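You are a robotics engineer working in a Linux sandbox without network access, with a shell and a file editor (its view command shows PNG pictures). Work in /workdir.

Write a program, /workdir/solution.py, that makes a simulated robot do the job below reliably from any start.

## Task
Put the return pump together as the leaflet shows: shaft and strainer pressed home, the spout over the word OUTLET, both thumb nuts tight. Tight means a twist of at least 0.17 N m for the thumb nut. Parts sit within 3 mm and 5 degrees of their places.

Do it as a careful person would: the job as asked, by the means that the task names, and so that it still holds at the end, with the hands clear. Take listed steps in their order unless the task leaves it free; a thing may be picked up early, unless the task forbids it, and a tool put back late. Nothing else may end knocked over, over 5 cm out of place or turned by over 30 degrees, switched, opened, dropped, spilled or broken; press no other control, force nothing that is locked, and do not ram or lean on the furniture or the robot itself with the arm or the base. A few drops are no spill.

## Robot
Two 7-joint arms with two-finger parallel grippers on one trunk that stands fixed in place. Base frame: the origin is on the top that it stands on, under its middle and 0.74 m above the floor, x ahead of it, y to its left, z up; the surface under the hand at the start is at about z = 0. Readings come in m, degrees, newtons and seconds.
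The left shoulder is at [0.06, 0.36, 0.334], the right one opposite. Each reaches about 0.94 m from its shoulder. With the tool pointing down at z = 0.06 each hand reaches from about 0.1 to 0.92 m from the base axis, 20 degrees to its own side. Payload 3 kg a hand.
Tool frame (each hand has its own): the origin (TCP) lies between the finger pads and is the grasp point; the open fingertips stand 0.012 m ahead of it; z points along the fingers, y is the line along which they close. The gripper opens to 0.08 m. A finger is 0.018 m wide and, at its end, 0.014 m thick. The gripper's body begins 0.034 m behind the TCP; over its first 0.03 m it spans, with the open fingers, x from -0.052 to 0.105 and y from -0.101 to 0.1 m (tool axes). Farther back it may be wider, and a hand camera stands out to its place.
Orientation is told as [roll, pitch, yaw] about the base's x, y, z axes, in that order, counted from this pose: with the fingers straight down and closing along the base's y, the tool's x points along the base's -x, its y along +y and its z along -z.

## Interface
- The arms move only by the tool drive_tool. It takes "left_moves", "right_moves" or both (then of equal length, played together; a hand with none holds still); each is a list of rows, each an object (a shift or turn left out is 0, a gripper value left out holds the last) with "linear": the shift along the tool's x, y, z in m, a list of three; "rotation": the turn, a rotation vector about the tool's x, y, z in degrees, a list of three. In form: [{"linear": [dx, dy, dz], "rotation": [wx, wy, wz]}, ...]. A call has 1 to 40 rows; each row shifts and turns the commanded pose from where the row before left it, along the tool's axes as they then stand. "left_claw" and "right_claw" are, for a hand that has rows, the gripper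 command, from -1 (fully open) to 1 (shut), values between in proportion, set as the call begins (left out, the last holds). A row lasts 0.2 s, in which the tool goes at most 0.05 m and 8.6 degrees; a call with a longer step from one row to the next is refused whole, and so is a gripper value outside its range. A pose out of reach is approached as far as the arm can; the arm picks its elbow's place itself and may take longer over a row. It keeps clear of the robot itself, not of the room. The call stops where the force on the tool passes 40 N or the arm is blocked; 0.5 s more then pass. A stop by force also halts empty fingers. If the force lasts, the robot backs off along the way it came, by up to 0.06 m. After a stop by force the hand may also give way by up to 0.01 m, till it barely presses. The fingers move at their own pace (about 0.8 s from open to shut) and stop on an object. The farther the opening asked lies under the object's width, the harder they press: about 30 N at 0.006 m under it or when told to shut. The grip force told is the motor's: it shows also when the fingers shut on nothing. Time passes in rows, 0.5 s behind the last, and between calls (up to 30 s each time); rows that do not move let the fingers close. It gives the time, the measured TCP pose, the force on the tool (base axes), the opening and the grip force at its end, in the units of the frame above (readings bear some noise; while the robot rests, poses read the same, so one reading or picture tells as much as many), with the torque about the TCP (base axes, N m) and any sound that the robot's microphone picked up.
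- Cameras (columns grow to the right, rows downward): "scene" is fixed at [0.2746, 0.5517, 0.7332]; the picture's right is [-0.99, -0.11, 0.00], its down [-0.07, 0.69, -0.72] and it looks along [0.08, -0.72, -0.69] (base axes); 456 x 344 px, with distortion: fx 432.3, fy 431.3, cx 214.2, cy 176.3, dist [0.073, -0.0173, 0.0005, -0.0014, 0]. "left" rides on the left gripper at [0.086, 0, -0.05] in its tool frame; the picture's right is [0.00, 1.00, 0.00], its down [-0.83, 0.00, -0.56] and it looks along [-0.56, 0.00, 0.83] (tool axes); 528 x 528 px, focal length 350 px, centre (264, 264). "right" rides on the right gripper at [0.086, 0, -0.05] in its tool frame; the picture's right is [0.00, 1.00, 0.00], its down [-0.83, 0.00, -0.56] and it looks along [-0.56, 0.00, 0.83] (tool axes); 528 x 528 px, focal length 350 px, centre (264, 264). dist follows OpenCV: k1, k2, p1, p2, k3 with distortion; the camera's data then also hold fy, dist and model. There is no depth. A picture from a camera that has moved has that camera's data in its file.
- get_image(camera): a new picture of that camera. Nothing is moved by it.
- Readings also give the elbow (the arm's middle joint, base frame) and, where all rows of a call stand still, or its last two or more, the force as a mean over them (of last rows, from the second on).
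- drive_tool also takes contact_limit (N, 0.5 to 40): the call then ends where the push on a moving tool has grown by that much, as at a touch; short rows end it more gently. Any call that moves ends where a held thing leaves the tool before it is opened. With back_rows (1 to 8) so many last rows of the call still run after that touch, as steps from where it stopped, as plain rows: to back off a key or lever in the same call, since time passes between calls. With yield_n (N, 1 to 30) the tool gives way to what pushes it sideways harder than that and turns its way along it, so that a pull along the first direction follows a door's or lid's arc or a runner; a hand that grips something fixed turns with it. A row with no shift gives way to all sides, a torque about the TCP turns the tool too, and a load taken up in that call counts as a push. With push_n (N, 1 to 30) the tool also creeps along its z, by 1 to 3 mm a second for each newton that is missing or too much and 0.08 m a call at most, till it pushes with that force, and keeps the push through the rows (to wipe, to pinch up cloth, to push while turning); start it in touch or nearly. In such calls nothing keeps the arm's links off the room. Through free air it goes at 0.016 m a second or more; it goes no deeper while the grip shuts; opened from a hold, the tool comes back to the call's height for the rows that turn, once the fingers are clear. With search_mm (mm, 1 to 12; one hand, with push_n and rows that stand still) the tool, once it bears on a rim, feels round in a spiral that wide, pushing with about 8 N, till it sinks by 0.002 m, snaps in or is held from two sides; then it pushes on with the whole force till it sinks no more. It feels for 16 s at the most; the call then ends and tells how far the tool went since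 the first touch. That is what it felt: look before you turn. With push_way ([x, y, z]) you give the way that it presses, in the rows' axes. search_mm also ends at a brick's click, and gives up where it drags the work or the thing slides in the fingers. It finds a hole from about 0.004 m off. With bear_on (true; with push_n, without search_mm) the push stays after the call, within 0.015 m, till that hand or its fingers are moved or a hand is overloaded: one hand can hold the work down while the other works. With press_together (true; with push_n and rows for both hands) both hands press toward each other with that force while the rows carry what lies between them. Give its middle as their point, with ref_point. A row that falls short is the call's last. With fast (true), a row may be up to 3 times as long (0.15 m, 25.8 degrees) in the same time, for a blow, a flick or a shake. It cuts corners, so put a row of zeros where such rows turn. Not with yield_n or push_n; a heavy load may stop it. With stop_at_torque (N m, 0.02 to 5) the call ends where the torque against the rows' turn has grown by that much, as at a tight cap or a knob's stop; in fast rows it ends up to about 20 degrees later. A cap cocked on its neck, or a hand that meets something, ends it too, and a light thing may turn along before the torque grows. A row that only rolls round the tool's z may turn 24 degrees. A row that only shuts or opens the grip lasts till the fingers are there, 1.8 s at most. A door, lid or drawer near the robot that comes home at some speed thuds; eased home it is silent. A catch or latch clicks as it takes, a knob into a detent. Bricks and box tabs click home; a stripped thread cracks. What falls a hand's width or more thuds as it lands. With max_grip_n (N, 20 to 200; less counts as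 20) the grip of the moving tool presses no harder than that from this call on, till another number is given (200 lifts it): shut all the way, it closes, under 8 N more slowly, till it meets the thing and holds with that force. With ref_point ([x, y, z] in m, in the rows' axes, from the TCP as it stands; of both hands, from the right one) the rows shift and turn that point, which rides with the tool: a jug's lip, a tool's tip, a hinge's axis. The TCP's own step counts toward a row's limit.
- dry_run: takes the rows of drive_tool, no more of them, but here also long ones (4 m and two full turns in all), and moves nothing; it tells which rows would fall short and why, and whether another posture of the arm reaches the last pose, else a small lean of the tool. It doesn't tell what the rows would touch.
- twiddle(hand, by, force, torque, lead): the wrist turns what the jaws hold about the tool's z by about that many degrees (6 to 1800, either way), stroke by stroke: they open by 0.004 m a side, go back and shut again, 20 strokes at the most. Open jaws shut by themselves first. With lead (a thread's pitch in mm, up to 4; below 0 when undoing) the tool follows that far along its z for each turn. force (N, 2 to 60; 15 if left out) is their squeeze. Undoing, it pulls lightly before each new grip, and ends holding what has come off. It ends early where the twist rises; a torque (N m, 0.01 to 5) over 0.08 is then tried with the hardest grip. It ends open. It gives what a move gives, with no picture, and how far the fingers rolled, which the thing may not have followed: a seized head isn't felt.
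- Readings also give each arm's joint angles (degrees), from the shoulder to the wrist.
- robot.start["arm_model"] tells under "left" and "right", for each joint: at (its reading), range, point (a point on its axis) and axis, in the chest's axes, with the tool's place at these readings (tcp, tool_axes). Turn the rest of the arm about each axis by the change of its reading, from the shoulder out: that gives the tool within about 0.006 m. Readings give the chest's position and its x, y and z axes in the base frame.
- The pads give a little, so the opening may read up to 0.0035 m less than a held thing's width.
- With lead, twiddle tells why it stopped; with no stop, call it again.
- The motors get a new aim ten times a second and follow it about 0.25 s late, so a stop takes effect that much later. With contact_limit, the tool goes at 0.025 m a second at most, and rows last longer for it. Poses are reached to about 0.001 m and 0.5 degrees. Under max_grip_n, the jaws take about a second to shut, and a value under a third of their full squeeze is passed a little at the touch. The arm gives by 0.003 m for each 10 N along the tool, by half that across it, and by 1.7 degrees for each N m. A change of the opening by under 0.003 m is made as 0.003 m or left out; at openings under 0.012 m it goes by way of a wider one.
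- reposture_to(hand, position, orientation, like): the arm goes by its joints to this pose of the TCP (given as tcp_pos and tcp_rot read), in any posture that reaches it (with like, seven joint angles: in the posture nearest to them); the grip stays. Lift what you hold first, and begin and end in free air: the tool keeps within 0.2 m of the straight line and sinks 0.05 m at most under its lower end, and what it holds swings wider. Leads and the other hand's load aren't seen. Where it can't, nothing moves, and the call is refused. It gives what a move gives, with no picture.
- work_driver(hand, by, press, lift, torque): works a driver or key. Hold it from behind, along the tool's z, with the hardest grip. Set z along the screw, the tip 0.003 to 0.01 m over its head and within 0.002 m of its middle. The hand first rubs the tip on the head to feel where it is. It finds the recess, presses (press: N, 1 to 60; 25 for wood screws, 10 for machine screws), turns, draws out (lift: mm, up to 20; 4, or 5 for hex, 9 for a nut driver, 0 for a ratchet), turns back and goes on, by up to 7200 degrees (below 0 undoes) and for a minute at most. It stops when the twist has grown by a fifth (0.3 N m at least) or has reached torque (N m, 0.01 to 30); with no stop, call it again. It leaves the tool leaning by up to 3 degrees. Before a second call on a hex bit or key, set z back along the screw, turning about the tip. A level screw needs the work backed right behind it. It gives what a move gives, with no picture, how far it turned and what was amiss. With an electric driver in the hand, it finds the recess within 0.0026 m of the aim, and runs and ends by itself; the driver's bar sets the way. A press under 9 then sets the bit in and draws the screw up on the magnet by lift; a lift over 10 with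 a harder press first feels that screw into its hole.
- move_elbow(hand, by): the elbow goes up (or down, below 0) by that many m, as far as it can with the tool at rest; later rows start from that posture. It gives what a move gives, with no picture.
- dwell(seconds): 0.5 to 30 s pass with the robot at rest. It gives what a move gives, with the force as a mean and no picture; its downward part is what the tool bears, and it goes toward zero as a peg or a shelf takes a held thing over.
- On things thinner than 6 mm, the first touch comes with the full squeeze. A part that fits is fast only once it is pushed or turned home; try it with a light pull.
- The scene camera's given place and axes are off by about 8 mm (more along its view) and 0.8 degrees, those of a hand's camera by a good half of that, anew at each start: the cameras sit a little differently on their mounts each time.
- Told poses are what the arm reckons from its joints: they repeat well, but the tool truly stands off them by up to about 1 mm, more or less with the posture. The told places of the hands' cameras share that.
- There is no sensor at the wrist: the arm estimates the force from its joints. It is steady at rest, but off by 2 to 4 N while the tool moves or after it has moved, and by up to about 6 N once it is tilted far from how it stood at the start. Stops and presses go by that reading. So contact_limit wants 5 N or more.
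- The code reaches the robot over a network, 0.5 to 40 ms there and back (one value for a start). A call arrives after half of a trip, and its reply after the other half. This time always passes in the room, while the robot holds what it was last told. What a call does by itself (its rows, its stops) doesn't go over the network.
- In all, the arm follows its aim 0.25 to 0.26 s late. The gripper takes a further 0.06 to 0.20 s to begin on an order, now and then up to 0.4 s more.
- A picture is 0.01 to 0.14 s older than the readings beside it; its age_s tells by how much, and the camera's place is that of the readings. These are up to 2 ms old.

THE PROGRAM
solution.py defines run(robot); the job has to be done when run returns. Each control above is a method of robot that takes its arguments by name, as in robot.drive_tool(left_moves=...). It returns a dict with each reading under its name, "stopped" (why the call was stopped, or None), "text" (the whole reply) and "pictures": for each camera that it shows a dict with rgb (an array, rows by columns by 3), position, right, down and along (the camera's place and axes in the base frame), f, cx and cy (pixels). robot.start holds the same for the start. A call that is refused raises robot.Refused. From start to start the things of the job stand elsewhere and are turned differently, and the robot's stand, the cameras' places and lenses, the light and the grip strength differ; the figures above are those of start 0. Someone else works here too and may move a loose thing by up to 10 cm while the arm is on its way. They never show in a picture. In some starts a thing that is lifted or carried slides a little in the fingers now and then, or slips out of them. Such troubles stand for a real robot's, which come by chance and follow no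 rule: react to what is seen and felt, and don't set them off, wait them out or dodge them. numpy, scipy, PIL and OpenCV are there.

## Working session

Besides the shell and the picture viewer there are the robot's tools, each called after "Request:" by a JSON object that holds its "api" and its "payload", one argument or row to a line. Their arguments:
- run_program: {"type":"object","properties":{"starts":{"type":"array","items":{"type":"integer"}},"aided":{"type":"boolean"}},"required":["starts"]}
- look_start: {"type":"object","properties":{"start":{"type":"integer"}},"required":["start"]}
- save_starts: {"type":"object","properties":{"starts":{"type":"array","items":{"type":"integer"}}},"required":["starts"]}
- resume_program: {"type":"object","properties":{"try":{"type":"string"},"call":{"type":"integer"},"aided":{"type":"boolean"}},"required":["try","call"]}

Start 0 reads:
time: 0.0
left_tcp_pos: [0.552, -0.0917, 0.3535]
left_tcp_rot: [0.0, 0.0, 0.0]
left_force: [0.0, 0.0, 0.0]
left_torque: [0.0, 0.0, 0.0]
left_finger_gap: 0.08
left_grasp_force: 0.1
left_joint angles: [40.5, 20.8, 2.5, 87.1, -0.9, 72.1, 43.1]
left_elbow: [0.202, 0.234, 0.6]
right_tcp_pos: [0.4346, -0.4999, 0.2882]
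right_tcp_rot: [0.0, 0.0, 0.0]
right_force: [0.0, 0.0, 0.0]
right_torque: [0.0, 0.0, 0.0]
right_finger_gap: 0.08
right_grasp_force: 0.1
right_joint angles: [-21.7, -22.7, 1.2, 149.2, 0.6, 53.5, -21.0]
right_elbow: [0.0179, -0.3409, 0.6571]
chest position: [0.0, 0.0, 0.3339]
chest axes: [[1.0, 0.0, 0.0], [0.0, 1.0, 0.0], [0.0, 0.0, 1.0]]
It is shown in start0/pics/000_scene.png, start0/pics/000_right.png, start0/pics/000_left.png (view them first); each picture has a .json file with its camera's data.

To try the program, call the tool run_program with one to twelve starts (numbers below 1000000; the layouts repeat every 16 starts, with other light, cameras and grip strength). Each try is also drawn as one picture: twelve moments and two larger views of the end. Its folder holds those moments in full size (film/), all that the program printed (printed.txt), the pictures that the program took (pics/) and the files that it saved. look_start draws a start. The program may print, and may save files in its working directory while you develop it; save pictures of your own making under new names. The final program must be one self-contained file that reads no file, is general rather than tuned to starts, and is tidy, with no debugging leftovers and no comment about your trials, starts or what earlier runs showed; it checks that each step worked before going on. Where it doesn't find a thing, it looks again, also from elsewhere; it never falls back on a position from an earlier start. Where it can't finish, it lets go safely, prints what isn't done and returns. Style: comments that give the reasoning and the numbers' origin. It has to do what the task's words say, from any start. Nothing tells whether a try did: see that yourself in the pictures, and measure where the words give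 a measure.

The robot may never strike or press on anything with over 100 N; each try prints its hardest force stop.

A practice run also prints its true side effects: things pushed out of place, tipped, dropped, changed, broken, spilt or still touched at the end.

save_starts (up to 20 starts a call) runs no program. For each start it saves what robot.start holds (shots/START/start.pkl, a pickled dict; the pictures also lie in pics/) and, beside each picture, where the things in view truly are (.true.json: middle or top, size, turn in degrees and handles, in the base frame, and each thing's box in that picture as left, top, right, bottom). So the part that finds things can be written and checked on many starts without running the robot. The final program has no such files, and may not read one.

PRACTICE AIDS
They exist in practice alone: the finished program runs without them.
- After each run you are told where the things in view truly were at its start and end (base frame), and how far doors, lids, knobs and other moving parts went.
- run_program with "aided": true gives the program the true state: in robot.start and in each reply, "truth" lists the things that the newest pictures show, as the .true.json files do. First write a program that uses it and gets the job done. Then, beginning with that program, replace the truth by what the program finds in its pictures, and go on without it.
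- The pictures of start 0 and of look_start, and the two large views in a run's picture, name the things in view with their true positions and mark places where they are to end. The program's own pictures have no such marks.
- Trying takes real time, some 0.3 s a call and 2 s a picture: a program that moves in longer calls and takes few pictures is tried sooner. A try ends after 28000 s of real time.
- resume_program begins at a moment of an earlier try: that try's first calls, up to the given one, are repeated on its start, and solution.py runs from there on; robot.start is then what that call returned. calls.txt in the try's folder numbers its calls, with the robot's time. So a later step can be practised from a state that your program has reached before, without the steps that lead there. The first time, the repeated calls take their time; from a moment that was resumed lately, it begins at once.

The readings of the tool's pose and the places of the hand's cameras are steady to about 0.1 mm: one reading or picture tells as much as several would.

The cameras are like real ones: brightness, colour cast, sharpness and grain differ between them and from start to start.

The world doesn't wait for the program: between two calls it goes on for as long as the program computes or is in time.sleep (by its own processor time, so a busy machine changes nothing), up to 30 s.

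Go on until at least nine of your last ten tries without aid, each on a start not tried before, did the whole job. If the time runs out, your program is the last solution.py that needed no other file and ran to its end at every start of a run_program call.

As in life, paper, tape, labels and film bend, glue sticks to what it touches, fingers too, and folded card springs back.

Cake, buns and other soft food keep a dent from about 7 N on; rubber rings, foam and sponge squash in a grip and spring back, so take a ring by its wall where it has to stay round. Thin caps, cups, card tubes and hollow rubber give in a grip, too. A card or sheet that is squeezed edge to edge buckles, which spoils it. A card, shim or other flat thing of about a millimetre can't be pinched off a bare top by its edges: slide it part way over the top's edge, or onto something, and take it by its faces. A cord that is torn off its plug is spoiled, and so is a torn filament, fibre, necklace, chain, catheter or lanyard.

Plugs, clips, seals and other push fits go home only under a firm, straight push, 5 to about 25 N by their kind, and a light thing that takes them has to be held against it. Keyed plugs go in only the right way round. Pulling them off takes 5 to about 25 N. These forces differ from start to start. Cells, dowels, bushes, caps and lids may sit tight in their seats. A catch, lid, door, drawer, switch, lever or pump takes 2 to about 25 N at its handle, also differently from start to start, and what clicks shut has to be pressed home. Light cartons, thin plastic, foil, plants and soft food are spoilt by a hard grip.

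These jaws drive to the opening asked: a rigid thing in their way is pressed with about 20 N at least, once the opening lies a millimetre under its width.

```bash
cd /workdir; ls -laR . | head -50; cat start0/pics/*.json
```

```text
.:
total 16
drwxr-xr-x  4 agent agent 4096 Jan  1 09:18 .
drwxr-xr-x 22 root  root  4096 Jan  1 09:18 ..
drwxr-xr-x  2 agent agent 4096 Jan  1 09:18 pics
drwxr-xr-x  3 agent agent 4096 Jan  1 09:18 start0

./pics:
total 8
drwxr-xr-x 2 agent agent 4096 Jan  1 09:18 .
drwxr-xr-x 4 agent agent 4096 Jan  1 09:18 ..

./start0:
total 12
drwxr-xr-x 3 agent agent 4096 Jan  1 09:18 .
drwxr-xr-x 4 agent agent 4096 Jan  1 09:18 ..
drwxr-xr-x 2 agent agent 4096 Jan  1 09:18 pics

./start0/pics:
total 972
drwxr-xr-x 2 agent agent   4096 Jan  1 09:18 .
drwxr-xr-x 3 agent agent   4096 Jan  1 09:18 ..
-rw-r--r-- 1 agent agent    195 Jan  1  1970 000_left.json
-rw-r--r-- 1 agent agent 361023 Jan  1  1970 000_left.png
-rw-r--r-- 1 agent agent    196 Jan  1  1970 000_right.json
-rw-r--r-- 1 agent agent 368237 Jan  1  1970 000_right.png
-rw-r--r-- 1 agent agent    277 Jan  1  1970 000_scene.json
-rw-r--r-- 1 agent agent 241003 Jan  1  1970 000_scene.png
{"position": [0.4661, -0.0915, 0.4036], "right": [0.0007, 1.0, 0.0009], "down": [0.8261, -0.001, 0.5635], "along": [0.5635, 0.0004, -0.8261], "f": 350.3, "cx": 264.0, "cy": 264.0, "age_s": 0.051}{"position": [0.3476, -0.5007, 0.339], "right": [-0.0003, 1.0, 0.0006], "down": [0.8264, -0.0001, 0.5631], "along": [0.5631, 0.0007, -0.8264], "f": 350.3, "cx": 264.0, "cy": 264.0, "age_s": 0.023}{"position": [0.2746, 0.5517, 0.7332], "right": [-0.9944, -0.1057, 0.0], "down": [-0.0731, 0.6873, -0.7227], "along": [0.0764, -0.7187, -0.6912], "f": 432.3, "cx": 214.2, "cy": 176.3, "fy": 431.3, "dist": [0.073, -0.0173, 0.0005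, -0.0014, 0], "model": "radial", "age_s": 0.028}
```

View /workdir/start0/pics/000_scene.png

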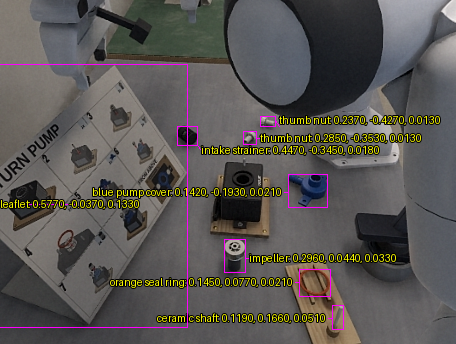

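View /workdir/start0/pics/000_right.png

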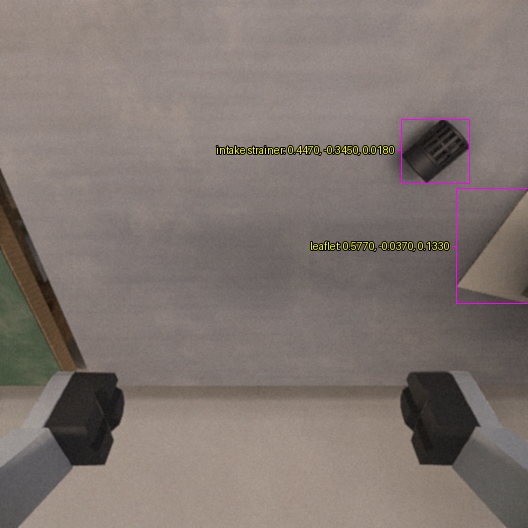

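View /workdir/start0/pics/000_left.png

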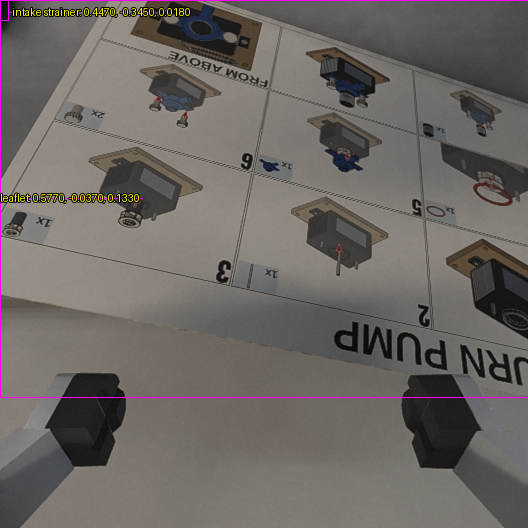

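Request:
{"api": "save_starts", "payload": {
  "starts": [0,1,2,3,4,5,6,7,8,9,10,11,12,13,14,15]
}}

```text
shots/0: start.pkl, pics/000_scene.true.json, pics/000_right.true.json, pics/000_left.true.json
shots/1: start.pkl, pics/000_scene.true.json, pics/000_right.true.json, pics/000_left.true.json
shots/2: start.pkl, pics/000_scene.true.json, pics/000_right.true.json, pics/000_left.true.json
shots/3: start.pkl, pics/000_scene.true.json, pics/000_right.true.json, pics/000_left.true.json
shots/4: start.pkl, pics/000_scene.true.json, pics/000_right.true.json, pics/000_left.true.json
shots/5: start.pkl, pics/000_scene.true.json, pics/000_right.true.json, pics/000_left.true.json
shots/6: start.pkl, pics/000_scene.true.json, pics/000_right.true.json, pics/000_left.true.json
shots/7: start.pkl, pics/000_scene.true.json, pics/000_right.true.json, pics/000_left.true.json
shots/8: start.pkl, pics/000_scene.true.json, pics/000_right.true.json, pics/000_left.true.json
shots/9: start.pkl, pics/000_scene.true.json, pics/000_right.true.json, pics/000_left.true.json
shots/10: start.pkl, pics/000_scene.true.json, pics/000_right.true.json, pics/000_left.true.json
shots/11: start.pkl, pics/000_scene.true.json, pics/000_right.true.json, pics/000_left.true.json
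shots/12: start.pkl, pics/000_scene.true.json, pics/000_right.true.json, pics/000_left.true.json
shots/13: start.pkl, pics/000_scene.true.json, pics/000_right.true.json, pics/000_left.true.json
shots/14: start.pkl, pics/000_scene.true.json, pics/000_right.true.json, pics/000_left.true.json
shots/15: start.pkl, pics/000_scene.true.json, pics/000_right.true.json, pics/000_left.true.json
```

```bash
cd /workdir; ls -R shots | head -40; cat shots/0/pics/*.true.json; nproc; free -g; python3 -V; pip list 2>/dev/null
```

```text
shots:
0
1
10
11
12
13
14
15
2
3
4
5
6
7
8
9

shots/0:
pics
start.pkl

shots/0/pics:
000_left.json
000_left.png
000_left.true.json
000_right.json
000_right.png
000_right.true.json
000_scene.json
000_scene.png
000_scene.true.json

shots/1:
pics
start.pkl

shots/1/pics:
000_left.json
000_left.png
{"time_s": 0.0, "things": [{"name": "impeller", "centre": [0.296, 0.044, 0.033], "size": [0.038, 0.036, 0.066], "yaw": -42.0, "tilt": 0, "foot_top_z": [0.0, 0.066]}, {"name": "orange seal ring", "centre": [0.145, 0.077, 0.021], "size": [0.057, 0.057, 0.004], "yaw": -74.0, "tilt": 0, "foot_top_z": [0.019, 0.023]}, {"name": "blue pump cover", "centre": [0.142, -0.193, 0.021], "size": [0.114, 0.09, 0.042], "yaw": 61.0, "tilt": 0, "foot_top_z": [0.0, 0.042]}, {"name": "ceramic shaft", "centre": [0.119, 0.166, 0.051], "size": [0.006, 0.006, 0.082], "yaw": -74.0, "tilt": 0, "foot_top_z": [0.01, 0.092]}, {"name": "thumb nut", "centre": [0.285, -0.353, 0.013], "size": [0.025, 0.025, 0.036], "yaw": 62.0, "tilt": 90, "foot_top_z": [0.0, 0.025]}, {"name": "thumb nut", "centre": [0.237, -0.427, 0.013], "size": [0.025, 0.025, 0.036], "yaw": 158.0, "tilt": 90, "foot_top_z": [0.0, 0.025]}, {"name": "intake strainer", "centre": [0.447, -0.345, 0.018], "size": [0.036, 0.036, 0.044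], "yaw": 138.0, "tilt": 90, "foot_top_z": [0.0, 0.036], "box": [0, 0, 8, 20]}, {"name": "leaflet", "centre": [0.577, -0.037, 0.133], "size": [0.42, 0.193, 0.265], "yaw": -106.0, "tilt": 0, "foot_top_z": [0.0, 0.265], "box": [0, 0, 528, 397]}]}{"time_s": 0.0, "things": [{"name": "impeller", "centre": [0.296, 0.044, 0.033], "size": [0.038, 0.036, 0.066], "yaw": -42.0, "tilt": 0, "foot_top_z": [0.0, 0.066]}, {"name": "orange seal ring", "centre": [0.145, 0.077, 0.021], "size": [0.057, 0.057, 0.004], "yaw": -74.0, "tilt": 0, "foot_top_z": [0.019, 0.023]}, {"name": "blue pump cover", "centre": [0.142, -0.193, 0.021], "size": [0.114, 0.09, 0.042], "yaw": 61.0, "tilt": 0, "foot_top_z": [0.0, 0.042]}, {"name": "ceramic shaft", "centre": [0.119, 0.166, 0.051], "size": [0.006, 0.006, 0.082], "yaw": -74.0, "tilt": 0, "foot_top_z": [0.01, 0.092]}, {"name": "thumb nut", "centre": [0.285, -0.353, 0.013], "size": [0.025, 0.025, 0.036], "yaw": 62.0, "tilt": 90, "foot_top_z": [0.0, 0.025]}, {"name": "thumb nut", "centre": [0.237, -0.427, 0.013], "size": [0.025, 0.025, 0.036], "yaw": 158.0, "tilt": 90, "foot_top_z": [0.0, 0.025]}, {"name": "intake strainer", "centre": [0.447, -0.345, 0.018], "size": [0.036, 0.036, 0.044], "yaw": 138.0, "tilt": 90, "foot_top_z": [0.0, 0.036], "box": [401, 119, 469, 183]}, {"name": "leaflet", "centre": [0.577, -0.037, 0.133], "size": [0.42, 0.193, 0.265], "yaw": -106.0, "tilt": 0, "foot_top_z": [0.0, 0.265], "box": [456, 188, 528, 303]}]}{"time_s": 0.0, "things": [{"name": "impeller", "centre": [0.296, 0.044, 0.033], "size": [0.038, 0.036, 0.066], "yaw": -42.0, "tilt": 0, "foot_top_z": [0.0, 0.066], "box": [224, 239, 245, 272]}, {"name": "orange seal ring", "centre": [0.145, 0.077, 0.021], "size": [0.057, 0.057, 0.004], "yaw": -74.0, "tilt": 0, "foot_top_z":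 [0.019, 0.023], "box": [299, 269, 330, 296]}, {"name": "blue pump cover", "centre": [0.142, -0.193, 0.021], "size": [0.114, 0.09, 0.042], "yaw": 61.0, "tilt": 0, "foot_top_z": [0.0, 0.042], "box": [288, 174, 327, 207]}, {"name": "ceramic shaft", "centre": [0.119, 0.166, 0.051], "size": [0.006, 0.006, 0.082], "yaw": -74.0, "tilt": 0, "foot_top_z": [0.01, 0.092], "box": [332, 305, 343, 329]}, {"name": "thumb nut", "centre": [0.285, -0.353, 0.013], "size": [0.025, 0.025, 0.036], "yaw": 62.0, "tilt": 90, "foot_top_z": [0.0, 0.025], "box": [243, 131, 256, 144]}, {"name": "thumb nut", "centre": [0.237, -0.427, 0.013], "size": [0.025, 0.025, 0.036], "yaw": 158.0, "tilt": 90, "foot_top_z": [0.0, 0.025], "box": [260, 116, 275, 126]}, {"name": "intake strainer", "centre": [0.447, -0.345, 0.018], "size": [0.036, 0.036, 0.044], "yaw": 138.0, "tilt": 90, "foot_top_z": [0.0, 0.036], "box": [177, 126, 197, 145]}, {"name": "leaflet", "centre": [0.577, -0.037, 0.133], "size": [0.42, 0.193, 0.265], "yaw": -106.0, "tilt": 0, "foot_top_z": [0.0, 0.265], "box": [-33, 64, 187, 327]}]}2
               total        used        free      shared  buff/cache   available
Mem:               3           0           3           0           0           3
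Swap:              0           0           0
Python 3.13.15
```

```bash
cd /workdir; cat > dev_sum.py <<'E'
import json,pickle,numpy as np
from PIL import Image
for s in range(16):
    d=pickle.load(open(f'shots/{s}/start.pkl','rb'))
    t=json.load(open(f'shots/{s}/pics/000_scene.true.json'))
    print('---',s,'L',d['left_tcp_pos'],d['left_tcp_rot'],'R',d['right_tcp_pos'],d['right_tcp_rot'],'cam',d['pictures']['scene']['position'],d['pictures']['scene']['along'],d['pictures']['scene']['rgb'].shape, d['pictures']['left']['rgb'].shape,d['pictures']['left']['f'], d['chest position'] if 'chest position' in d else '')
    for o in t['things']: print('   ',o['name'],o['centre'],o['size'],o['yaw'],o['tilt'],o['foot_top_z'])
d=pickle.load(open(f'shots/0/start.pkl','rb'))
for k,v in d.items():
    if k!='pictures': print(k,v)
print({k:v for k,v in d['pictures']['scene'].items() if k!='rgb'})
W=Image.new('RGB',(456*4,344*4))
for s in range(16):
    W.paste(Image.open(f'shots/{s}/pics/000_scene.png'),((s%4)*456,(s//4)*344))
W.save('pics/all_scene.png')
E
python3 dev_sum.py; python3 -c "import cv2,scipy,numpy;print(cv2.__version__,scipy.__version__,numpy.__version__)"
```

```text
--- 0 L [0.552, -0.0917, 0.3535] [0.0, 0.0, 0.0] R [0.4346, -0.4999, 0.2882] [0.0, 0.0, 0.0] cam [0.2746 0.5517 0.7332] [ 0.0764 -0.7187 -0.6912] (344, 456, 3) (528, 528, 3) 350.3 [0.0, 0.0, 0.3339]
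    impeller [0.296, 0.044, 0.033] [0.038, 0.036, 0.066] -42.0 0 [0.0, 0.066]
    orange seal ring [0.145, 0.077, 0.021] [0.057, 0.057, 0.004] -74.0 0 [0.019, 0.023]
    blue pump cover [0.142, -0.193, 0.021] [0.114, 0.09, 0.042] 61.0 0 [0.0, 0.042]
    ceramic shaft [0.119, 0.166, 0.051] [0.006, 0.006, 0.082] -74.0 0 [0.01, 0.092]
    thumb nut [0.285, -0.353, 0.013] [0.025, 0.025, 0.036] 62.0 90 [0.0, 0.025]
    thumb nut [0.237, -0.427, 0.013] [0.025, 0.025, 0.036] 158.0 90 [0.0, 0.025]
    intake strainer [0.447, -0.345, 0.018] [0.036, 0.036, 0.044] 138.0 90 [0.0, 0.036]
    leaflet [0.577, -0.037, 0.133] [0.42, 0.193, 0.265] -106.0 0 [0.0, 0.265]
--- 1 L [0.5559, 0.0651, 0.3038] [0.0, 0.0, 0.0] R [0.4379, -0.4693, 0.3211] [0.0, 0.0, 0.0] cam [ 0.0103 -0.0314  1.0594] [ 0.2789 -0.0502 -0.959 ] (344, 456, 3) (528, 528, 3) 350.3 [-0.0001, 0.0001, 0.3339]
    impeller [0.459, 0.158, 0.033] [0.038, 0.036, 0.066] 159.0 0 [0.0, 0.066]
    orange seal ring [0.12, 0.164, 0.021] [0.057, 0.057, 0.004] -106.0 0 [0.019, 0.023]
    blue pump cover [0.392, -0.161, 0.021] [0.114, 0.09, 0.042] 116.0 0 [0.0, 0.042]
    ceramic shaft [0.146, 0.254, 0.051] [0.006, 0.006, 0.082] -106.0 0 [0.01, 0.092]
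    thumb nut [0.248, -0.341, 0.013] [0.025, 0.025, 0.036] 43.0 90 [0.0, 0.025]
    thumb nut [0.398, -0.494, 0.013] [0.025, 0.025, 0.036] -46.0 90 [0.0, 0.025]
    intake strainer [0.224, -0.225, 0.018] [0.036, 0.036, 0.044] 157.0 90 [0.0, 0.036]
    leaflet [0.578, -0.157, 0.133] [0.42, 0.193, 0.265] -91.0 0 [0.0, 0.265]
--- 2 L [0.5385, 0.2837, 0.3818] [0.0, 0.0, 0.0] R [0.5651, -0.1112, 0.2969] [-0.1, 0.0, 0.0] cam [-0.1805 -0.3806  0.8012] [ 0.4733  0.509  -0.719 ] (344, 456, 3) (528, 528, 3) 350.3 [-0.0, -0.0002, 0.3339]
    impeller [0.207, 0.318, 0.033] [0.038, 0.036, 0.066] 159.0 0 [0.0, 0.066]
    orange seal ring [0.353, 0.368, 0.021] [0.057, 0.057, 0.004] -109.0 0 [0.019, 0.023]
    ceramic shaft [0.384, 0.456, 0.051] [0.006, 0.006, 0.082] -109.0 0 [0.01, 0.092]
    thumb nut [0.24, -0.003, 0.013] [0.025, 0.025, 0.036] 83.0 90 [0.0, 0.025]
    thumb nut [0.084, -0.039, 0.013] [0.025, 0.025, 0.036] 64.0 90 [0.0, 0.025]
    intake strainer [0.373, -0.022, 0.018] [0.036, 0.036, 0.044] 35.0 90 [0.0, 0.036]
    leaflet [0.62, 0.069, 0.133] [0.42, 0.193, 0.265] -95.0 0 [0.0, 0.265]
    pump parts holder [0.365, 0.401, 0.014] [0.17, 0.08, 0.028] -109.0 0 [0.0, 0.028]
--- 3 L [0.3105, 0.8393, 0.3026] [0.0, 0.0, -0.1] R [0.5039, -0.2295, 0.3204] [0.0, 0.0, 0.0] cam [-0.6566  1.0925  0.9498] [ 0.6363 -0.5627 -0.5277] (344, 456, 3) (528, 528, 3) 350.3 [-0.0001, -0.0, 0.334]
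    impeller [0.294, 0.348, 0.033] [0.038, 0.036, 0.066] -131.0 0 [0.0, 0.066]
    orange seal ring [0.153, 0.472, 0.021] [0.057, 0.057, 0.004] -116.0 0 [0.019, 0.023]
    blue pump cover [0.294, -0.034, 0.021] [0.114, 0.09, 0.042] 11.0 0 [0.0, 0.042]
    ceramic shaft [0.194, 0.555, 0.051] [0.006, 0.006, 0.082] -116.0 0 [0.01, 0.092]
    thumb nut [0.369, -0.19, 0.013] [0.025, 0.025, 0.036] 103.0 90 [0.0, 0.025]
    thumb nut [0.27, -0.142, 0.013] [0.025, 0.025, 0.036] 19.0 90 [0.0, 0.025]
    intake strainer [0.191, -0.249, 0.018] [0.036, 0.036, 0.044] 74.0 90 [0.0, 0.036]
--- 4 L [0.5502, -0.1034, 0.3071] [0.0, 0.1, 0.0] R [0.3965, -0.4834, 0.3917] [0.0, 0.0, 0.0] cam [-0.3117  0.3625  0.6848] [ 0.607  -0.5321 -0.5902] (344, 456, 3) (528, 528, 3) 350.3 [0.0, 0.0001, 0.3339]
    impeller [0.221, 0.069, 0.033] [0.038, 0.036, 0.066] -158.0 0 [0.0, 0.066]
    orange seal ring [0.128, 0.135, 0.021] [0.057, 0.057, 0.004] -83.0 0 [0.019, 0.023]
    blue pump cover [0.144, -0.094, 0.021] [0.114, 0.09, 0.042] 12.0 0 [0.0, 0.042]
    ceramic shaft [0.118, 0.227, 0.051] [0.006, 0.006, 0.082] -83.0 0 [0.01, 0.092]
    thumb nut [0.203, -0.211, 0.013] [0.025, 0.025, 0.036] 101.0 90 [0.0, 0.025]
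    thumb nut [0.216, -0.279, 0.013] [0.025, 0.025, 0.036] 35.0 90 [0.0, 0.025]
    intake strainer [0.35, -0.424, 0.018] [0.036, 0.036, 0.044] 14.0 90 [0.0, 0.036]
    leaflet [0.65, -0.04, 0.133] [0.42, 0.193, 0.265] -82.0 0 [0.0, 0.265]
--- 5 L [0.5236, 0.2104, 0.3114] [0.0, 0.0, 0.1] R [0.5151, -0.1488, 0.3402] [0.0, 0.0, 0.0] cam [ 0.0959 -0.0401  1.0515] [ 0.1579  0.0741 -0.9847] (344, 456, 3) (528, 528, 3) 350.3 [0.0001, 0.0, 0.3341]
    impeller [0.353, 0.256, 0.033] [0.038, 0.036, 0.066] 103.0 0 [0.0, 0.066]
    orange seal ring [0.215, 0.32, 0.021] [0.057, 0.057, 0.004] -85.0 0 [0.019, 0.023]
    blue pump cover [0.437, -0.024, 0.021] [0.114, 0.09, 0.042] -79.0 0 [0.0, 0.042]
    ceramic shaft [0.207, 0.413, 0.051] [0.006, 0.006, 0.082] -85.0 0 [0.01, 0.092]
    thumb nut [0.168, 0.04, 0.013] [0.025, 0.025, 0.036] 136.0 90 [0.0, 0.025]
    thumb nut [0.36, -0.229, 0.013] [0.025, 0.025, 0.036] 160.0 90 [0.0, 0.025]
    intake strainer [0.281, -0.266, 0.018] [0.036, 0.036, 0.044] 120.0 90 [0.0, 0.036]
    leaflet [0.62, -0.053, 0.133] [0.42, 0.193, 0.265] -93.0 0 [0.0, 0.265]
--- 6 L [0.0687, 0.7797, 0.3115] [0.0, 0.0, 0.0] R [0.485, 0.0187, 0.3607] [0.0, 0.0, 0.0] cam [-0.0799 -0.266   0.8889] [ 0.3325  0.427  -0.8409] (344, 456, 3) (528, 528, 3) 350.3 [0.0001, -0.0001, 0.3338]
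    impeller [0.341, 0.344, 0.033] [0.038, 0.036, 0.066] 67.0 0 [0.0, 0.066]
    orange seal ring [0.109, 0.509, 0.021] [0.057, 0.057, 0.004] -74.0 0 [0.019, 0.023]
    blue pump cover [0.215, -0.058, 0.021] [0.114, 0.09, 0.042] 116.0 0 [0.0, 0.042]
    ceramic shaft [0.084, 0.599, 0.051] [0.006, 0.006, 0.082] -74.0 0 [0.01, 0.092]
    thumb nut [0.368, 0.276, 0.013] [0.025, 0.025, 0.036] 126.0 90 [0.0, 0.025]
    thumb nut [0.339, 0.104, 0.013] [0.025, 0.025, 0.036] -36.0 90 [0.0, 0.025]
    intake strainer [0.109, -0.053, 0.018] [0.036, 0.036, 0.044] 175.0 90 [0.0, 0.036]
    leaflet [0.552, 0.276, 0.133] [0.42, 0.193, 0.265] -92.0 0 [0.0, 0.265]
    pump parts holder [0.099, 0.543, 0.014] [0.17, 0.08, 0.028] -74.0 0 [0.0, 0.028]
--- 7 L [0.5212, 0.3142, 0.3378] [0.0, 0.0, 0.0] R [0.564, -0.189, 0.3699] [0.0, 0.0, 0.1] cam [ 0.1906 -0.6537  0.6752] [ 0.1877  0.792  -0.5809] (344, 456, 3) (528, 528, 3) 350.3 [0.0002, -0.0, 0.3341]
    impeller [0.28, 0.238, 0.033] [0.038, 0.036, 0.066] 44.0 0 [0.0, 0.066]
    orange seal ring [0.373, 0.315, 0.021] [0.057, 0.057, 0.004] -104.0 0 [0.019, 0.023]
    blue pump cover [0.19, -0.033, 0.021] [0.114, 0.09, 0.042] -95.0 0 [0.0, 0.042]
    ceramic shaft [0.396, 0.405, 0.051] [0.006, 0.006, 0.082] -104.0 0 [0.01, 0.092]
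    thumb nut [0.25, -0.134, 0.013] [0.025, 0.025, 0.036] 48.0 90 [0.0, 0.025]
    thumb nut [0.162, 0.083, 0.013] [0.025, 0.025, 0.036] 65.0 90 [0.0, 0.025]
    intake strainer [0.28, -0.051, 0.018] [0.036, 0.036, 0.044] -111.0 90 [-0.005, 0.042]
    leaflet [0.518, 0.004, 0.133] [0.42, 0.193, 0.265] -73.0 0 [0.0, 0.265]
    pump parts holder [0.382, 0.349, 0.014] [0.17, 0.08, 0.028] -104.0 0 [0.0, 0.028]
--- 8 L [0.5574, -0.0599, 0.3467] [-0.1, 0.0, 0.1] R [0.4148, -0.4739, 0.3848] [0.0, 0.0, 0.0] cam [ 0.084  -0.708   0.8823] [ 0.177   0.5295 -0.8296] (344, 456, 3) (528, 528, 3) 350.3 [0.0001, 0.0, 0.3338]
    impeller [0.072, 0.196, 0.033] [0.038, 0.036, 0.066] -87.0 0 [0.0, 0.066]
    orange seal ring [0.184, 0.201, 0.021] [0.057, 0.057, 0.004] -75.0 0 [0.019, 0.023]
    blue pump cover [0.342, -0.436, 0.021] [0.114, 0.09, 0.042] -163.0 0 [0.0, 0.042]
    thumb nut [0.158, -0.215, 0.013] [0.025, 0.025, 0.036] 54.0 90 [0.0, 0.025]
    thumb nut [0.355, -0.187, 0.013] [0.025, 0.025, 0.036] 105.0 90 [0.0, 0.025]
    intake strainer [0.338, -0.129, 0.018] [0.036, 0.036, 0.044] -6.0 90 [0.0, 0.036]
    leaflet [0.553, -0.038, 0.133] [0.42, 0.193, 0.265] -70.0 0 [0.0, 0.265]
--- 9 L [0.5209, -0.0237, 0.3618] [0.0, -0.1, 0.0] R [0.3449, -0.4156, 0.3764] [-0.1, 0.1, 0.0] cam [-0.0996  0.2341  0.9066] [ 0.3844 -0.4231 -0.8205] (344, 456, 3) (528, 528, 3) 350.3 [-0.0, -0.0001, 0.3339]
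    impeller [0.118, -0.134, 0.033] [0.038, 0.036, 0.066] 90.0 0 [0.0, 0.066]
    orange seal ring [0.166, 0.077, 0.021] [0.057, 0.057, 0.004] -77.0 0 [0.019, 0.023]
    blue pump cover [0.287, -0.634, 0.021] [0.114, 0.09, 0.042] -84.0 0 [0.0, 0.042]
    ceramic shaft [0.144, 0.168, 0.051] [0.006, 0.006, 0.082] -77.0 0 [0.01, 0.092]
    thumb nut [0.423, -0.126, 0.013] [0.025, 0.025, 0.036] -90.0 90 [0.0, 0.025]
    thumb nut [0.24, -0.372, 0.013] [0.025, 0.025, 0.036] -4.0 90 [0.0, 0.025]
    intake strainer [0.372, -0.494, 0.018] [0.036, 0.036, 0.044] 12.0 90 [0.0, 0.036]
    leaflet [0.653, -0.169, 0.133] [0.42, 0.193, 0.265] -100.0 0 [0.0, 0.265]
--- 10 L [0.543, -0.0245, 0.3749] [0.0, 0.0, 0.0] R [0.3985, -0.5505, 0.391] [0.0, 0.0, 0.0] cam [ 0.0357 -0.8545  0.7688] [ 0.3313  0.6984 -0.6344] (344, 456, 3) (528, 528, 3) 350.3 [0.0001, 0.0001, 0.3339]
    orange seal ring [0.268, 0.167, 0.021] [0.057, 0.057, 0.004] -70.0 0 [0.019, 0.023]
    blue pump cover [0.362, -0.246, 0.021] [0.114, 0.09, 0.042] 170.0 0 [0.0, 0.042]
    ceramic shaft [0.236, 0.254, 0.051] [0.006, 0.006, 0.082] -70.0 0 [0.01, 0.092]
    thumb nut [0.235, -0.33, 0.013] [0.025, 0.025, 0.036] 140.0 90 [0.0, 0.025]
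    thumb nut [0.256, -0.389, 0.013] [0.025, 0.025, 0.036] -138.0 90 [0.0, 0.025]
    intake strainer [0.237, -0.255, 0.018] [0.036, 0.036, 0.044] 132.0 90 [0.0, 0.036]
    leaflet [0.563, 0.057, 0.133] [0.42, 0.193, 0.265] -81.0 0 [0.0, 0.265]
--- 11 L [0.5549, -0.0749, 0.3559] [0.0, 0.0, 0.0] R [0.3589, -0.5023, 0.32] [0.0, 0.0, 0.0] cam [-0.5231 -0.8597  0.9265] [ 0.582   0.5358 -0.6117] (344, 456, 3) (528, 528, 3) 350.3 [0.0001, 0.0001, 0.334]
    impeller [0.468, -0.223, 0.033] [0.038, 0.036, 0.066] -6.0 0 [0.0, 0.066]
    orange seal ring [0.246, 0.218, 0.021] [0.057, 0.057, 0.004] -79.0 0 [0.019, 0.023]
    blue pump cover [0.063, -0.153, 0.021] [0.114, 0.09, 0.042] 85.0 0 [0.0, 0.042]
    ceramic shaft [0.228, 0.309, 0.051] [0.006, 0.006, 0.082] -79.0 0 [0.01, 0.092]
    thumb nut [0.206, -0.078, 0.013] [0.025, 0.025, 0.036] -158.0 90 [0.0, 0.025]
    thumb nut [0.265, -0.286, 0.013] [0.025, 0.025, 0.036] -90.0 90 [0.0, 0.025]
    intake strainer [0.23, -0.519, 0.018] [0.036, 0.036, 0.044] 178.0 90 [0.0, 0.036]
    leaflet [0.642, -0.2, 0.133] [0.42, 0.193, 0.265] -94.0 0 [0.0, 0.265]
--- 12 L [0.6069, 0.0395, 0.3472] [0.0, 0.1, -0.1] R [0.471, -0.4791, 0.3026] [0.0, 0.0, 0.0] cam [0.2521 0.7316 0.7383] [-0.0517 -0.762  -0.6456] (344, 456, 3) (528, 528, 3) 350.3 [0.0002, 0.0001, 0.3339]
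    impeller [0.121, 0.223, 0.033] [0.038, 0.036, 0.066] 70.0 0 [0.0, 0.066]
    orange seal ring [0.256, 0.188, 0.021] [0.057, 0.057, 0.004] -124.0 0 [0.019, 0.023]
    blue pump cover [0.236, -0.506, 0.021] [0.114, 0.09, 0.042] -141.0 0 [0.0, 0.042]
    ceramic shaft [0.308, 0.265, 0.051] [0.006, 0.006, 0.082] -124.0 0 [0.01, 0.092]
    thumb nut [0.176, 0.056, 0.013] [0.025, 0.025, 0.036] 164.0 90 [0.0, 0.025]
    thumb nut [0.279, -0.16, 0.013] [0.025, 0.025, 0.036] -127.0 90 [0.0, 0.025]
    intake strainer [0.125, -0.114, 0.018] [0.036, 0.036, 0.044] -16.0 90 [0.0, 0.036]
    leaflet [0.557, 0.056, 0.133] [0.42, 0.193, 0.265] -111.0 0 [0.0, 0.265]
--- 13 L [0.4502, 0.2696, 0.3442] [-0.1, 0.0, 0.1] R [0.6011, -0.1883, 0.3684] [0.0, 0.0, 0.0] cam [0.0324 1.0264 1.0549] [ 0.2421 -0.6565 -0.7144] (344, 456, 3) (528, 528, 3) 350.3 [-0.0002, -0.0, 0.3341]
    impeller [0.258, 0.355, 0.033] [0.038, 0.036, 0.066] 124.0 0 [0.0, 0.066]
    orange seal ring [0.184, 0.492, 0.021] [0.057, 0.057, 0.004] -129.0 0 [0.019, 0.023]
    blue pump cover [0.251, -0.29, 0.021] [0.114, 0.09, 0.042] -99.0 0 [0.0, 0.042]
    ceramic shaft [0.242, 0.565, 0.051] [0.006, 0.006, 0.082] -129.0 0 [0.01, 0.092]
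    thumb nut [0.415, 0.064, 0.013] [0.025, 0.025, 0.036] 104.0 90 [0.0, 0.025]
    intake strainer [0.375, -0.112, 0.018] [0.036, 0.036, 0.044] 34.0 90 [0.0, 0.036]
    leaflet [0.591, 0.268, 0.133] [0.42, 0.193, 0.265] -97.0 0 [0.0, 0.265]
--- 14 L [0.5876, -0.03, 0.2909] [0.0, 0.0, -0.1] R [0.4065, -0.5314, 0.3917] [0.0, 0.0, 0.0] cam [0.0108 0.0772 1.0357] [ 0.3162 -0.2433 -0.917 ] (344, 456, 3) (528, 528, 3) 350.3 [-0.0, -0.0001, 0.3342]
    impeller [0.215, -0.104, 0.033] [0.038, 0.036, 0.066] -82.0 0 [0.0, 0.066]
    orange seal ring [0.216, 0.179, 0.021] [0.057, 0.057, 0.004] -57.0 0 [0.019, 0.023]
    blue pump cover [0.394, -0.188, 0.021] [0.114, 0.09, 0.042] 44.0 0 [0.0, 0.042]
    thumb nut [0.397, -0.052, 0.013] [0.025, 0.025, 0.036] -42.0 90 [0.0, 0.025]
    thumb nut [0.131, -0.234, 0.013] [0.025, 0.025, 0.036] -83.0 90 [0.0, 0.025]
    intake strainer [0.266, -0.349, 0.018] [0.036, 0.036, 0.044] -121.0 90 [0.0, 0.036]
    leaflet [0.608, -0.141, 0.133] [0.42, 0.193, 0.265] -92.0 0 [0.0, 0.265]
--- 15 L [0.6077, 0.2569, 0.3055] [0.1, 0.0, -0.1] R [0.6564, -0.237, 0.325] [0.0, -0.1, 0.0] cam [0.0118 0.7787 0.7488] [ 0.2495 -0.7162 -0.6518] (344, 456, 3) (528, 528, 3) 350.3 [-0.0, -0.0001, 0.3338]
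    orange seal ring [0.33, 0.409, 0.021] [0.057, 0.057, 0.004] -111.0 0 [0.019, 0.023]
    blue pump cover [0.408, 0.198, 0.021] [0.114, 0.09, 0.042] -141.0 0 [0.0, 0.042]
    ceramic shaft [0.363, 0.496, 0.051] [0.006, 0.006, 0.082] -111.0 0 [0.01, 0.092]
    thumb nut [0.25, -0.091, 0.013] [0.025, 0.025, 0.036] 24.0 90 [0.0, 0.025]
    intake strainer [0.371, -0.389, 0.018] [0.036, 0.036, 0.044] 16.0 90 [0.0, 0.036]
    leaflet [0.65, 0.101, 0.133] [0.42, 0.193, 0.265] -101.0 0 [0.0, 0.265]
    pump parts holder [0.342, 0.442, 0.014] [0.17, 0.08, 0.028] -111.0 0 [0.0, 0.028]
stopped None
text time: 0.0
left_tcp_pos: [0.552, -0.0917, 0.3535]
left_tcp_rot: [0.0, 0.0, 0.0]
left_force: [0.0, 0.0, 0.0]
left_torque: [0.0, 0.0, 0.0]
left_finger_gap: 0.08
left_grasp_force: 0.1
left_joint angles: [40.5, 20.8, 2.5, 87.1, -0.9, 72.1, 43.1]
left_elbow: [0.202, 0.234, 0.6]
right_tcp_pos: [0.4346, -0.4999, 0.2882]
right_tcp_rot: [0.0, 0.0, 0.0]
right_force: [0.0, 0.0, 0.0]
right_torque: [0.0, 0.0, 0.0]
right_finger_gap: 0.08
right_grasp_force: 0.1
right_joint angles: [-21.7, -22.7, 1.2, 149.2, 0.6, 53.5, -21.0]
right_elbow: [0.0179, -0.3409, 0.6571]
chest position: [0.0, 0.0, 0.3339]
chest axes: [[1.0, 0.0, 0.0], [0.0, 1.0, 0.0], [0.0, 0.0, 1.0]]
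time 0.0
left_tcp_pos [0.552, -0.0917, 0.3535]
left_tcp_rot [0.0, 0.0, 0.0]
left_force [0.0, 0.0, 0.0]
left_torque [0.0, 0.0, 0.0]
left_finger_gap 0.08
left_grasp_force 0.1
left_joint angles [40.5, 20.8, 2.5, 87.1, -0.9, 72.1, 43.1]
left_elbow [0.202, 0.234, 0.6]
right_tcp_pos [0.4346, -0.4999, 0.2882]
right_tcp_rot [0.0, 0.0, 0.0]
right_force [0.0, 0.0, 0.0]
right_torque [0.0, 0.0, 0.0]
right_finger_gap 0.08
right_grasp_force 0.1
right_joint angles [-21.7, -22.7, 1.2, 149.2, 0.6, 53.5, -21.0]
right_elbow [0.0179, -0.3409, 0.6571]
chest position [0.0, 0.0, 0.3339]
chest axes [[1.0, 0.0, 0.0], [0.0, 1.0, 0.0], [0.0, 0.0, 1.0]]
arm_model {'left': {'at': [40.49, 20.82, 2.48, 87.12, -0.92, 72.08, 43.07], 'range': [[-164.0, 164.0], [-99.0, 99.0], [-164.0, 164.0], [6.0, 174.0], [-164.0, 164.0], [-33.0, 179.0], [-209.0, 119.0]], 'point': [[0.06, 0.36, 0.0], [0.06, 0.36, 0.0], [0.1454, 0.2871, 0.2954], [0.2017, 0.2343, 0.2661], [0.4879, -0.0316, 0.2264], [0.4879, -0.0316, 0.2264], [0.5522, -0.0918, 0.1194]], 'axis': [[0.0, 0.0, -1.0], [0.6493, 0.7605, 0.0], [-0.2703, 0.2308, -0.9347], [0.6794, 0.7336, -0.0154], [-0.6948, 0.65, 0.3077], [0.6831, 0.7303, -0.0001], [0.0002, 0.0, 1.0]], 'slides': [False, False, False, False, False, False, False], 'tcp': [0.5522, -0.0918, 0.0194], 'tool_axes': [[-1.0, 0.0004, 0.0002], [0.0004, 1.0, 0.0], [-0.0002, 0.0, -1.0]]}, 'right': {'at': [-21.71, -22.73, 1.2, 149.21, 0.56, 53.53, -20.97], 'range': [[-164.0, 164.0], [-99.0, 99.0], [-164.0, 164.0], [6.0, 174.0], [-164.0, 164.0], [-33.0, 179.0], [-209.0, 119.0]], 'point': [[0.06, -0.36, 0.0], [0.06, -0.36, 0.0], [-0.0534, -0.3148, 0.2915], [0.0179, -0.3414, 0.3234], [0.3523, -0.4685, 0.1613], [0.3523, -0.4685, 0.1613], [0.4345, -0.5, 0.0543]], 'axis': [[0.0, 0.0, 1.0], [0.3699, 0.9291, 0.0], [-0.359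, 0.1429, 0.9223], [0.3519, 0.936, -0.0081], [0.7509, -0.2874, -0.5946], [0.3573, 0.934, -0.0002], [-0.0004, -0.0001, -1.0]], 'slides': [False, False, False, False, False, False, False], 'tcp': [0.4344, -0.5, -0.0457], 'tool_axes': [[-1.0, -0.0006, 0.0004], [-0.0006, 1.0, -0.0001], [-0.0004, -0.0001, -1.0]]}}
{'position': array([0.2746, 0.5517, 0.7332]), 'right': array([-0.9944, -0.1057,  0.    ]), 'down': array([-0.0731,  0.6873, -0.7227]), 'along': array([ 0.0764, -0.7187, -0.6912]), 'f': 432.3, 'cx': 214.2, 'cy': 176.3, 'fy': 431.3, 'dist': array([ 0.073 , -0.0173,  0.0005, -0.0014,  0.    ]), 'model': 'radial', 'age_s': 0.028}
4.12.0 1.16.1 2.3.5
```

View /workdir/pics/all_scene.png

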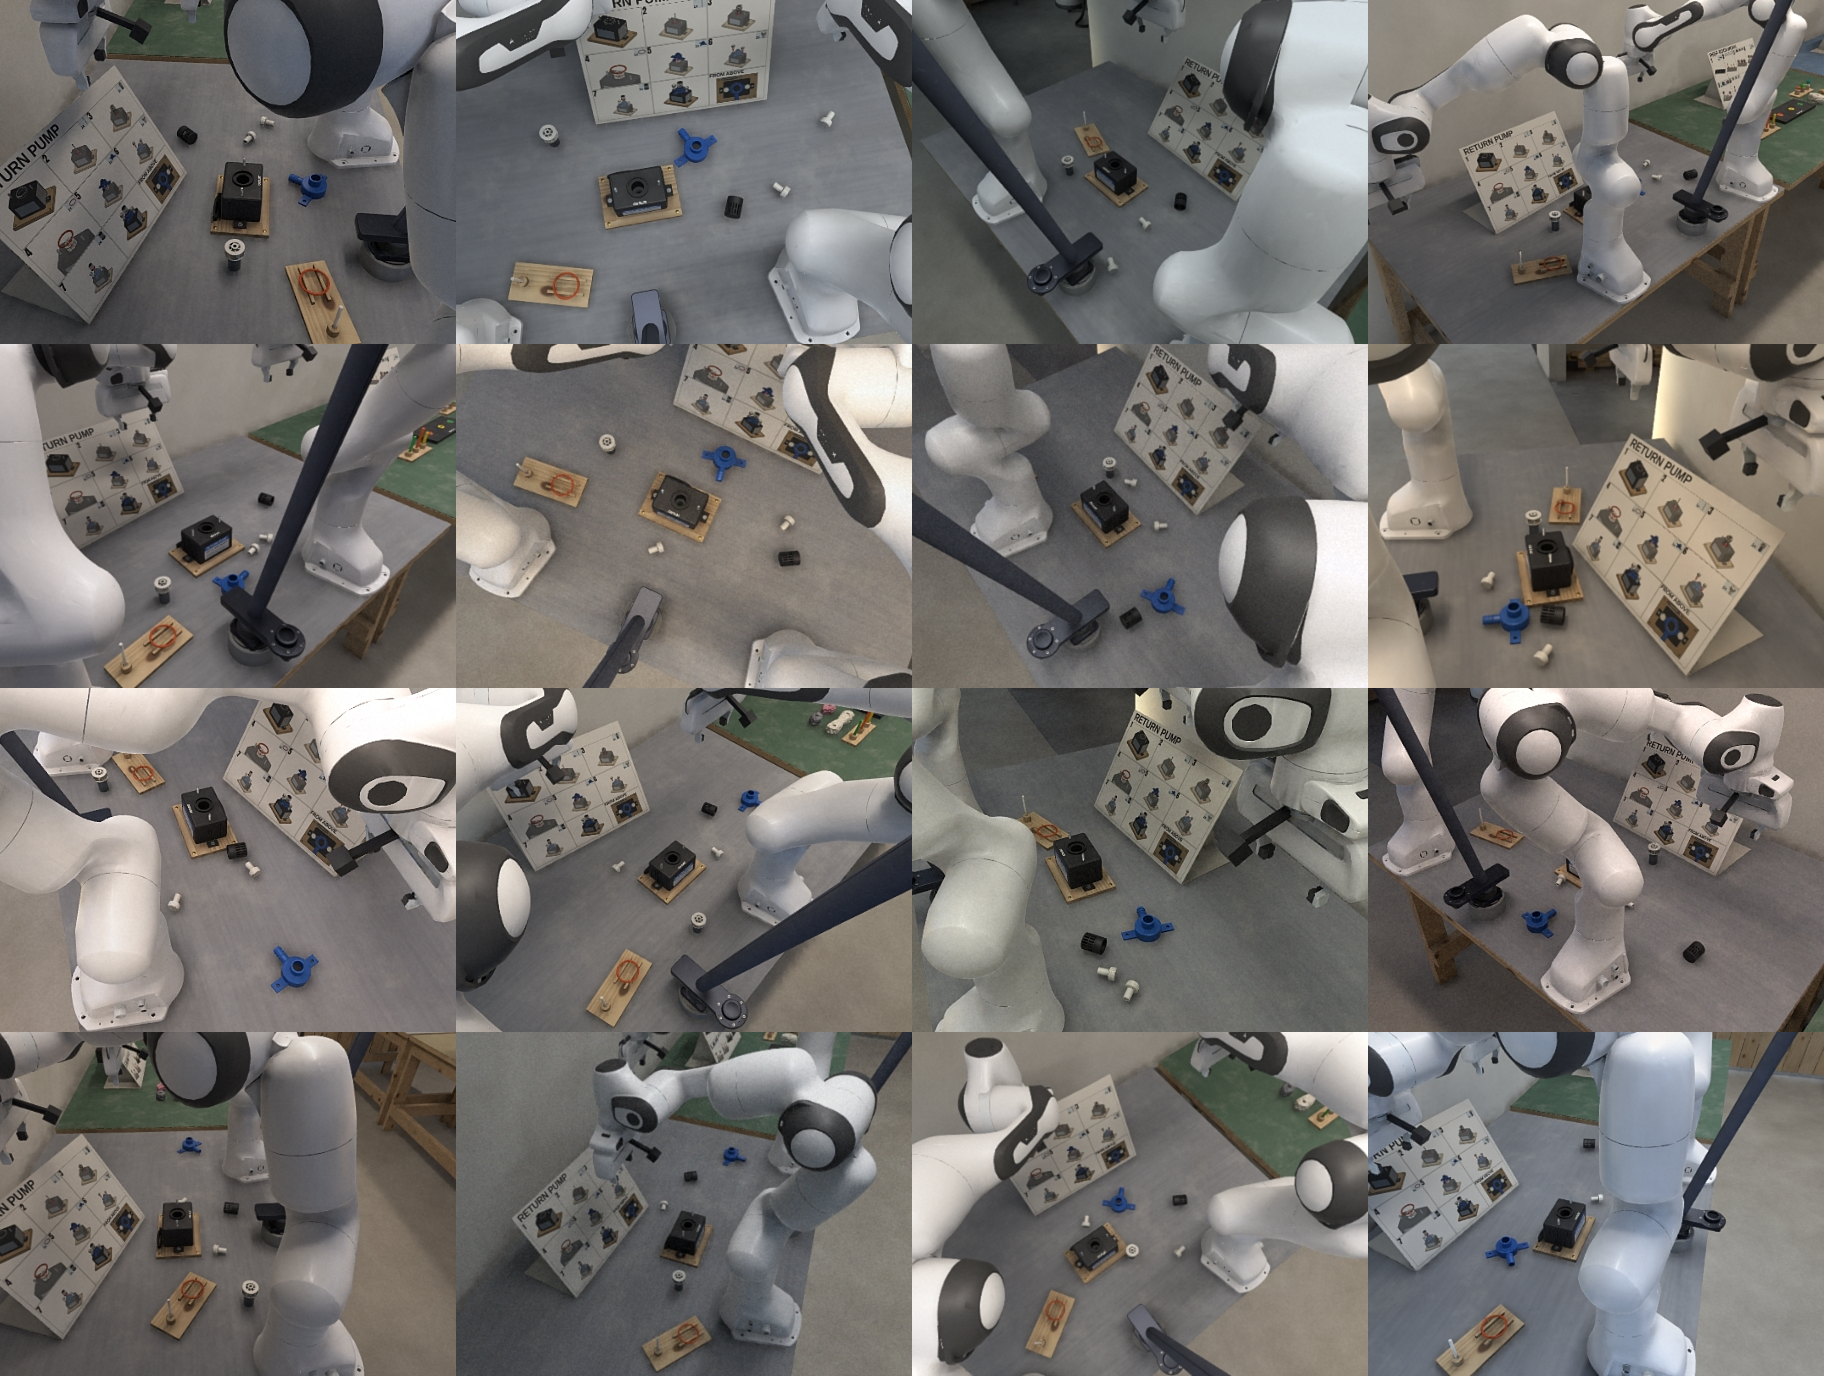

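```bash
cd /workdir; mkdir -p dev; cat > dev/lib0.py <<'E'
import numpy as np, pickle, os, time
from scipy.spatial.transform import Rotation as Rot
R0=np.diag([-1.,1,-1])
def rot_of(rpy): return Rot.from_euler('xyz',rpy,degrees=True).as_matrix()@R0
def rpy_of(R): return Rot.from_matrix(R@R0).as_euler('xyz',degrees=True)
class B:
    def __init__(s,robot):
        s.r=robot; s.last=robot.start; s.n=0; s.shots=[]
    def pose(s,h): return np.array(s.last[h+'_tcp_pos']),rot_of(s.last[h+'_tcp_rot'])
    def rows(s,h,p,R,step=0.045,ang=8,n=None):
        p0,Ra=s.pose(h); p=np.array(p,float)
        w=Rot.from_matrix(Ra.T@R).as_rotvec(degrees=True)
        n=n or max(1,int(np.ceil(max(np.linalg.norm(p-p0)/step,np.linalg.norm(w)/ang))))
        out=[];Rc=Ra
        for i in range(n):
            out.append({'linear':list(Rc.T@(p-p0)/n),'rotation':list(w/n)})
            Rc=Rc@Rot.from_rotvec(w/n,degrees=True).as_matrix()
        return out
    def move(s,h,p,R,claw=None,step=0.045,ang=8,n=None,**kw):
        rows=s.rows(h,p,R,step,ang,n)
        if claw is not None: kw[h+'_claw']=claw
        t=time.time()
        s.last=s.r.drive_tool(**{h+'_moves':rows},**kw)
        q,Q=s.pose(h)
        print('move',h,np.round(p,4),'err',np.round((q-p)*1000,1),round(np.degrees(Rot.from_matrix(Q.T@R).magnitude()),2),'stop',s.last['stopped'],'F',s.last[h+'_force'],'J',s.last[h+'_joint angles'],list(s.last['pictures']),round(time.time()-t,1))
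        return s.last
    def snap(s,c,tag=''):
        r=s.r.get_image(camera=c)
        s.shots.append((tag,c,r['pictures'][c],{k:v for k,v in r.items() if k!='pictures'}))
        return r
    def save(s): pickle.dump(s.shots,open('shots.pkl','wb'))
def cam_pose(target,dist,az,el,roll=0):
    """tool pose so that hand camera looks at target from azimuth az (direction of view), el (deg below horizon)"""
    a=np.radians(az);e=np.radians(el)
    along=np.array([np.cos(a)*np.cos(e),np.sin(a)*np.cos(e),-np.sin(e)])
    right=np.array([-np.sin(a),np.cos(a),0]); down=np.cross(along,right)
    C=np.c_[right,down,along]
    Ct=np.array([[0,1,0],[-0.8263,0,-0.5633],[-0.5633,0,0.8263]]).T
    R=C@Ct.T
    return np.array(target)-dist*along-R@np.array([0.086,0,-0.05]),R
E
cat dev/lib0.py > solution.py; cat >> solution.py <<'E'
def run(robot):
    b=B(robot); print(os.getcwd(), os.listdir('.'), os.path.exists('/workdir/dev'))
    print([m for m in dir(robot) if not m.startswith('_')])
    c=np.array([0.577,-0.037,0.133]); az=-16
    u=np.array([-np.sin(np.radians(az)),np.cos(np.radians(az)),0]); f=np.array([np.cos(np.radians(az)),np.sin(np.radians(az)),0])
    b.move('left',[0.38,0.0,0.36],rot_of([0,0,0]))
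    p,R=cam_pose(c-0.02*f,0.36,az,45); b.move('left',p,R); print(b.last['text']); r=b.snap('left','leaf'); print(r['text'], r.keys())
    up=np.array([0,0,1])*0.83+f*0.55
    for dv in (0.06,-0.04):
      for du in ((0.1,-0.1) if dv>0 else (-0.1,0.1)):
        p,R=cam_pose(c-0.02*f+du*u+dv*up,0.21,az,40); b.move('left',p,R); b.snap('left','leaf')
    b.save()
E
```

```text
(no output)
```

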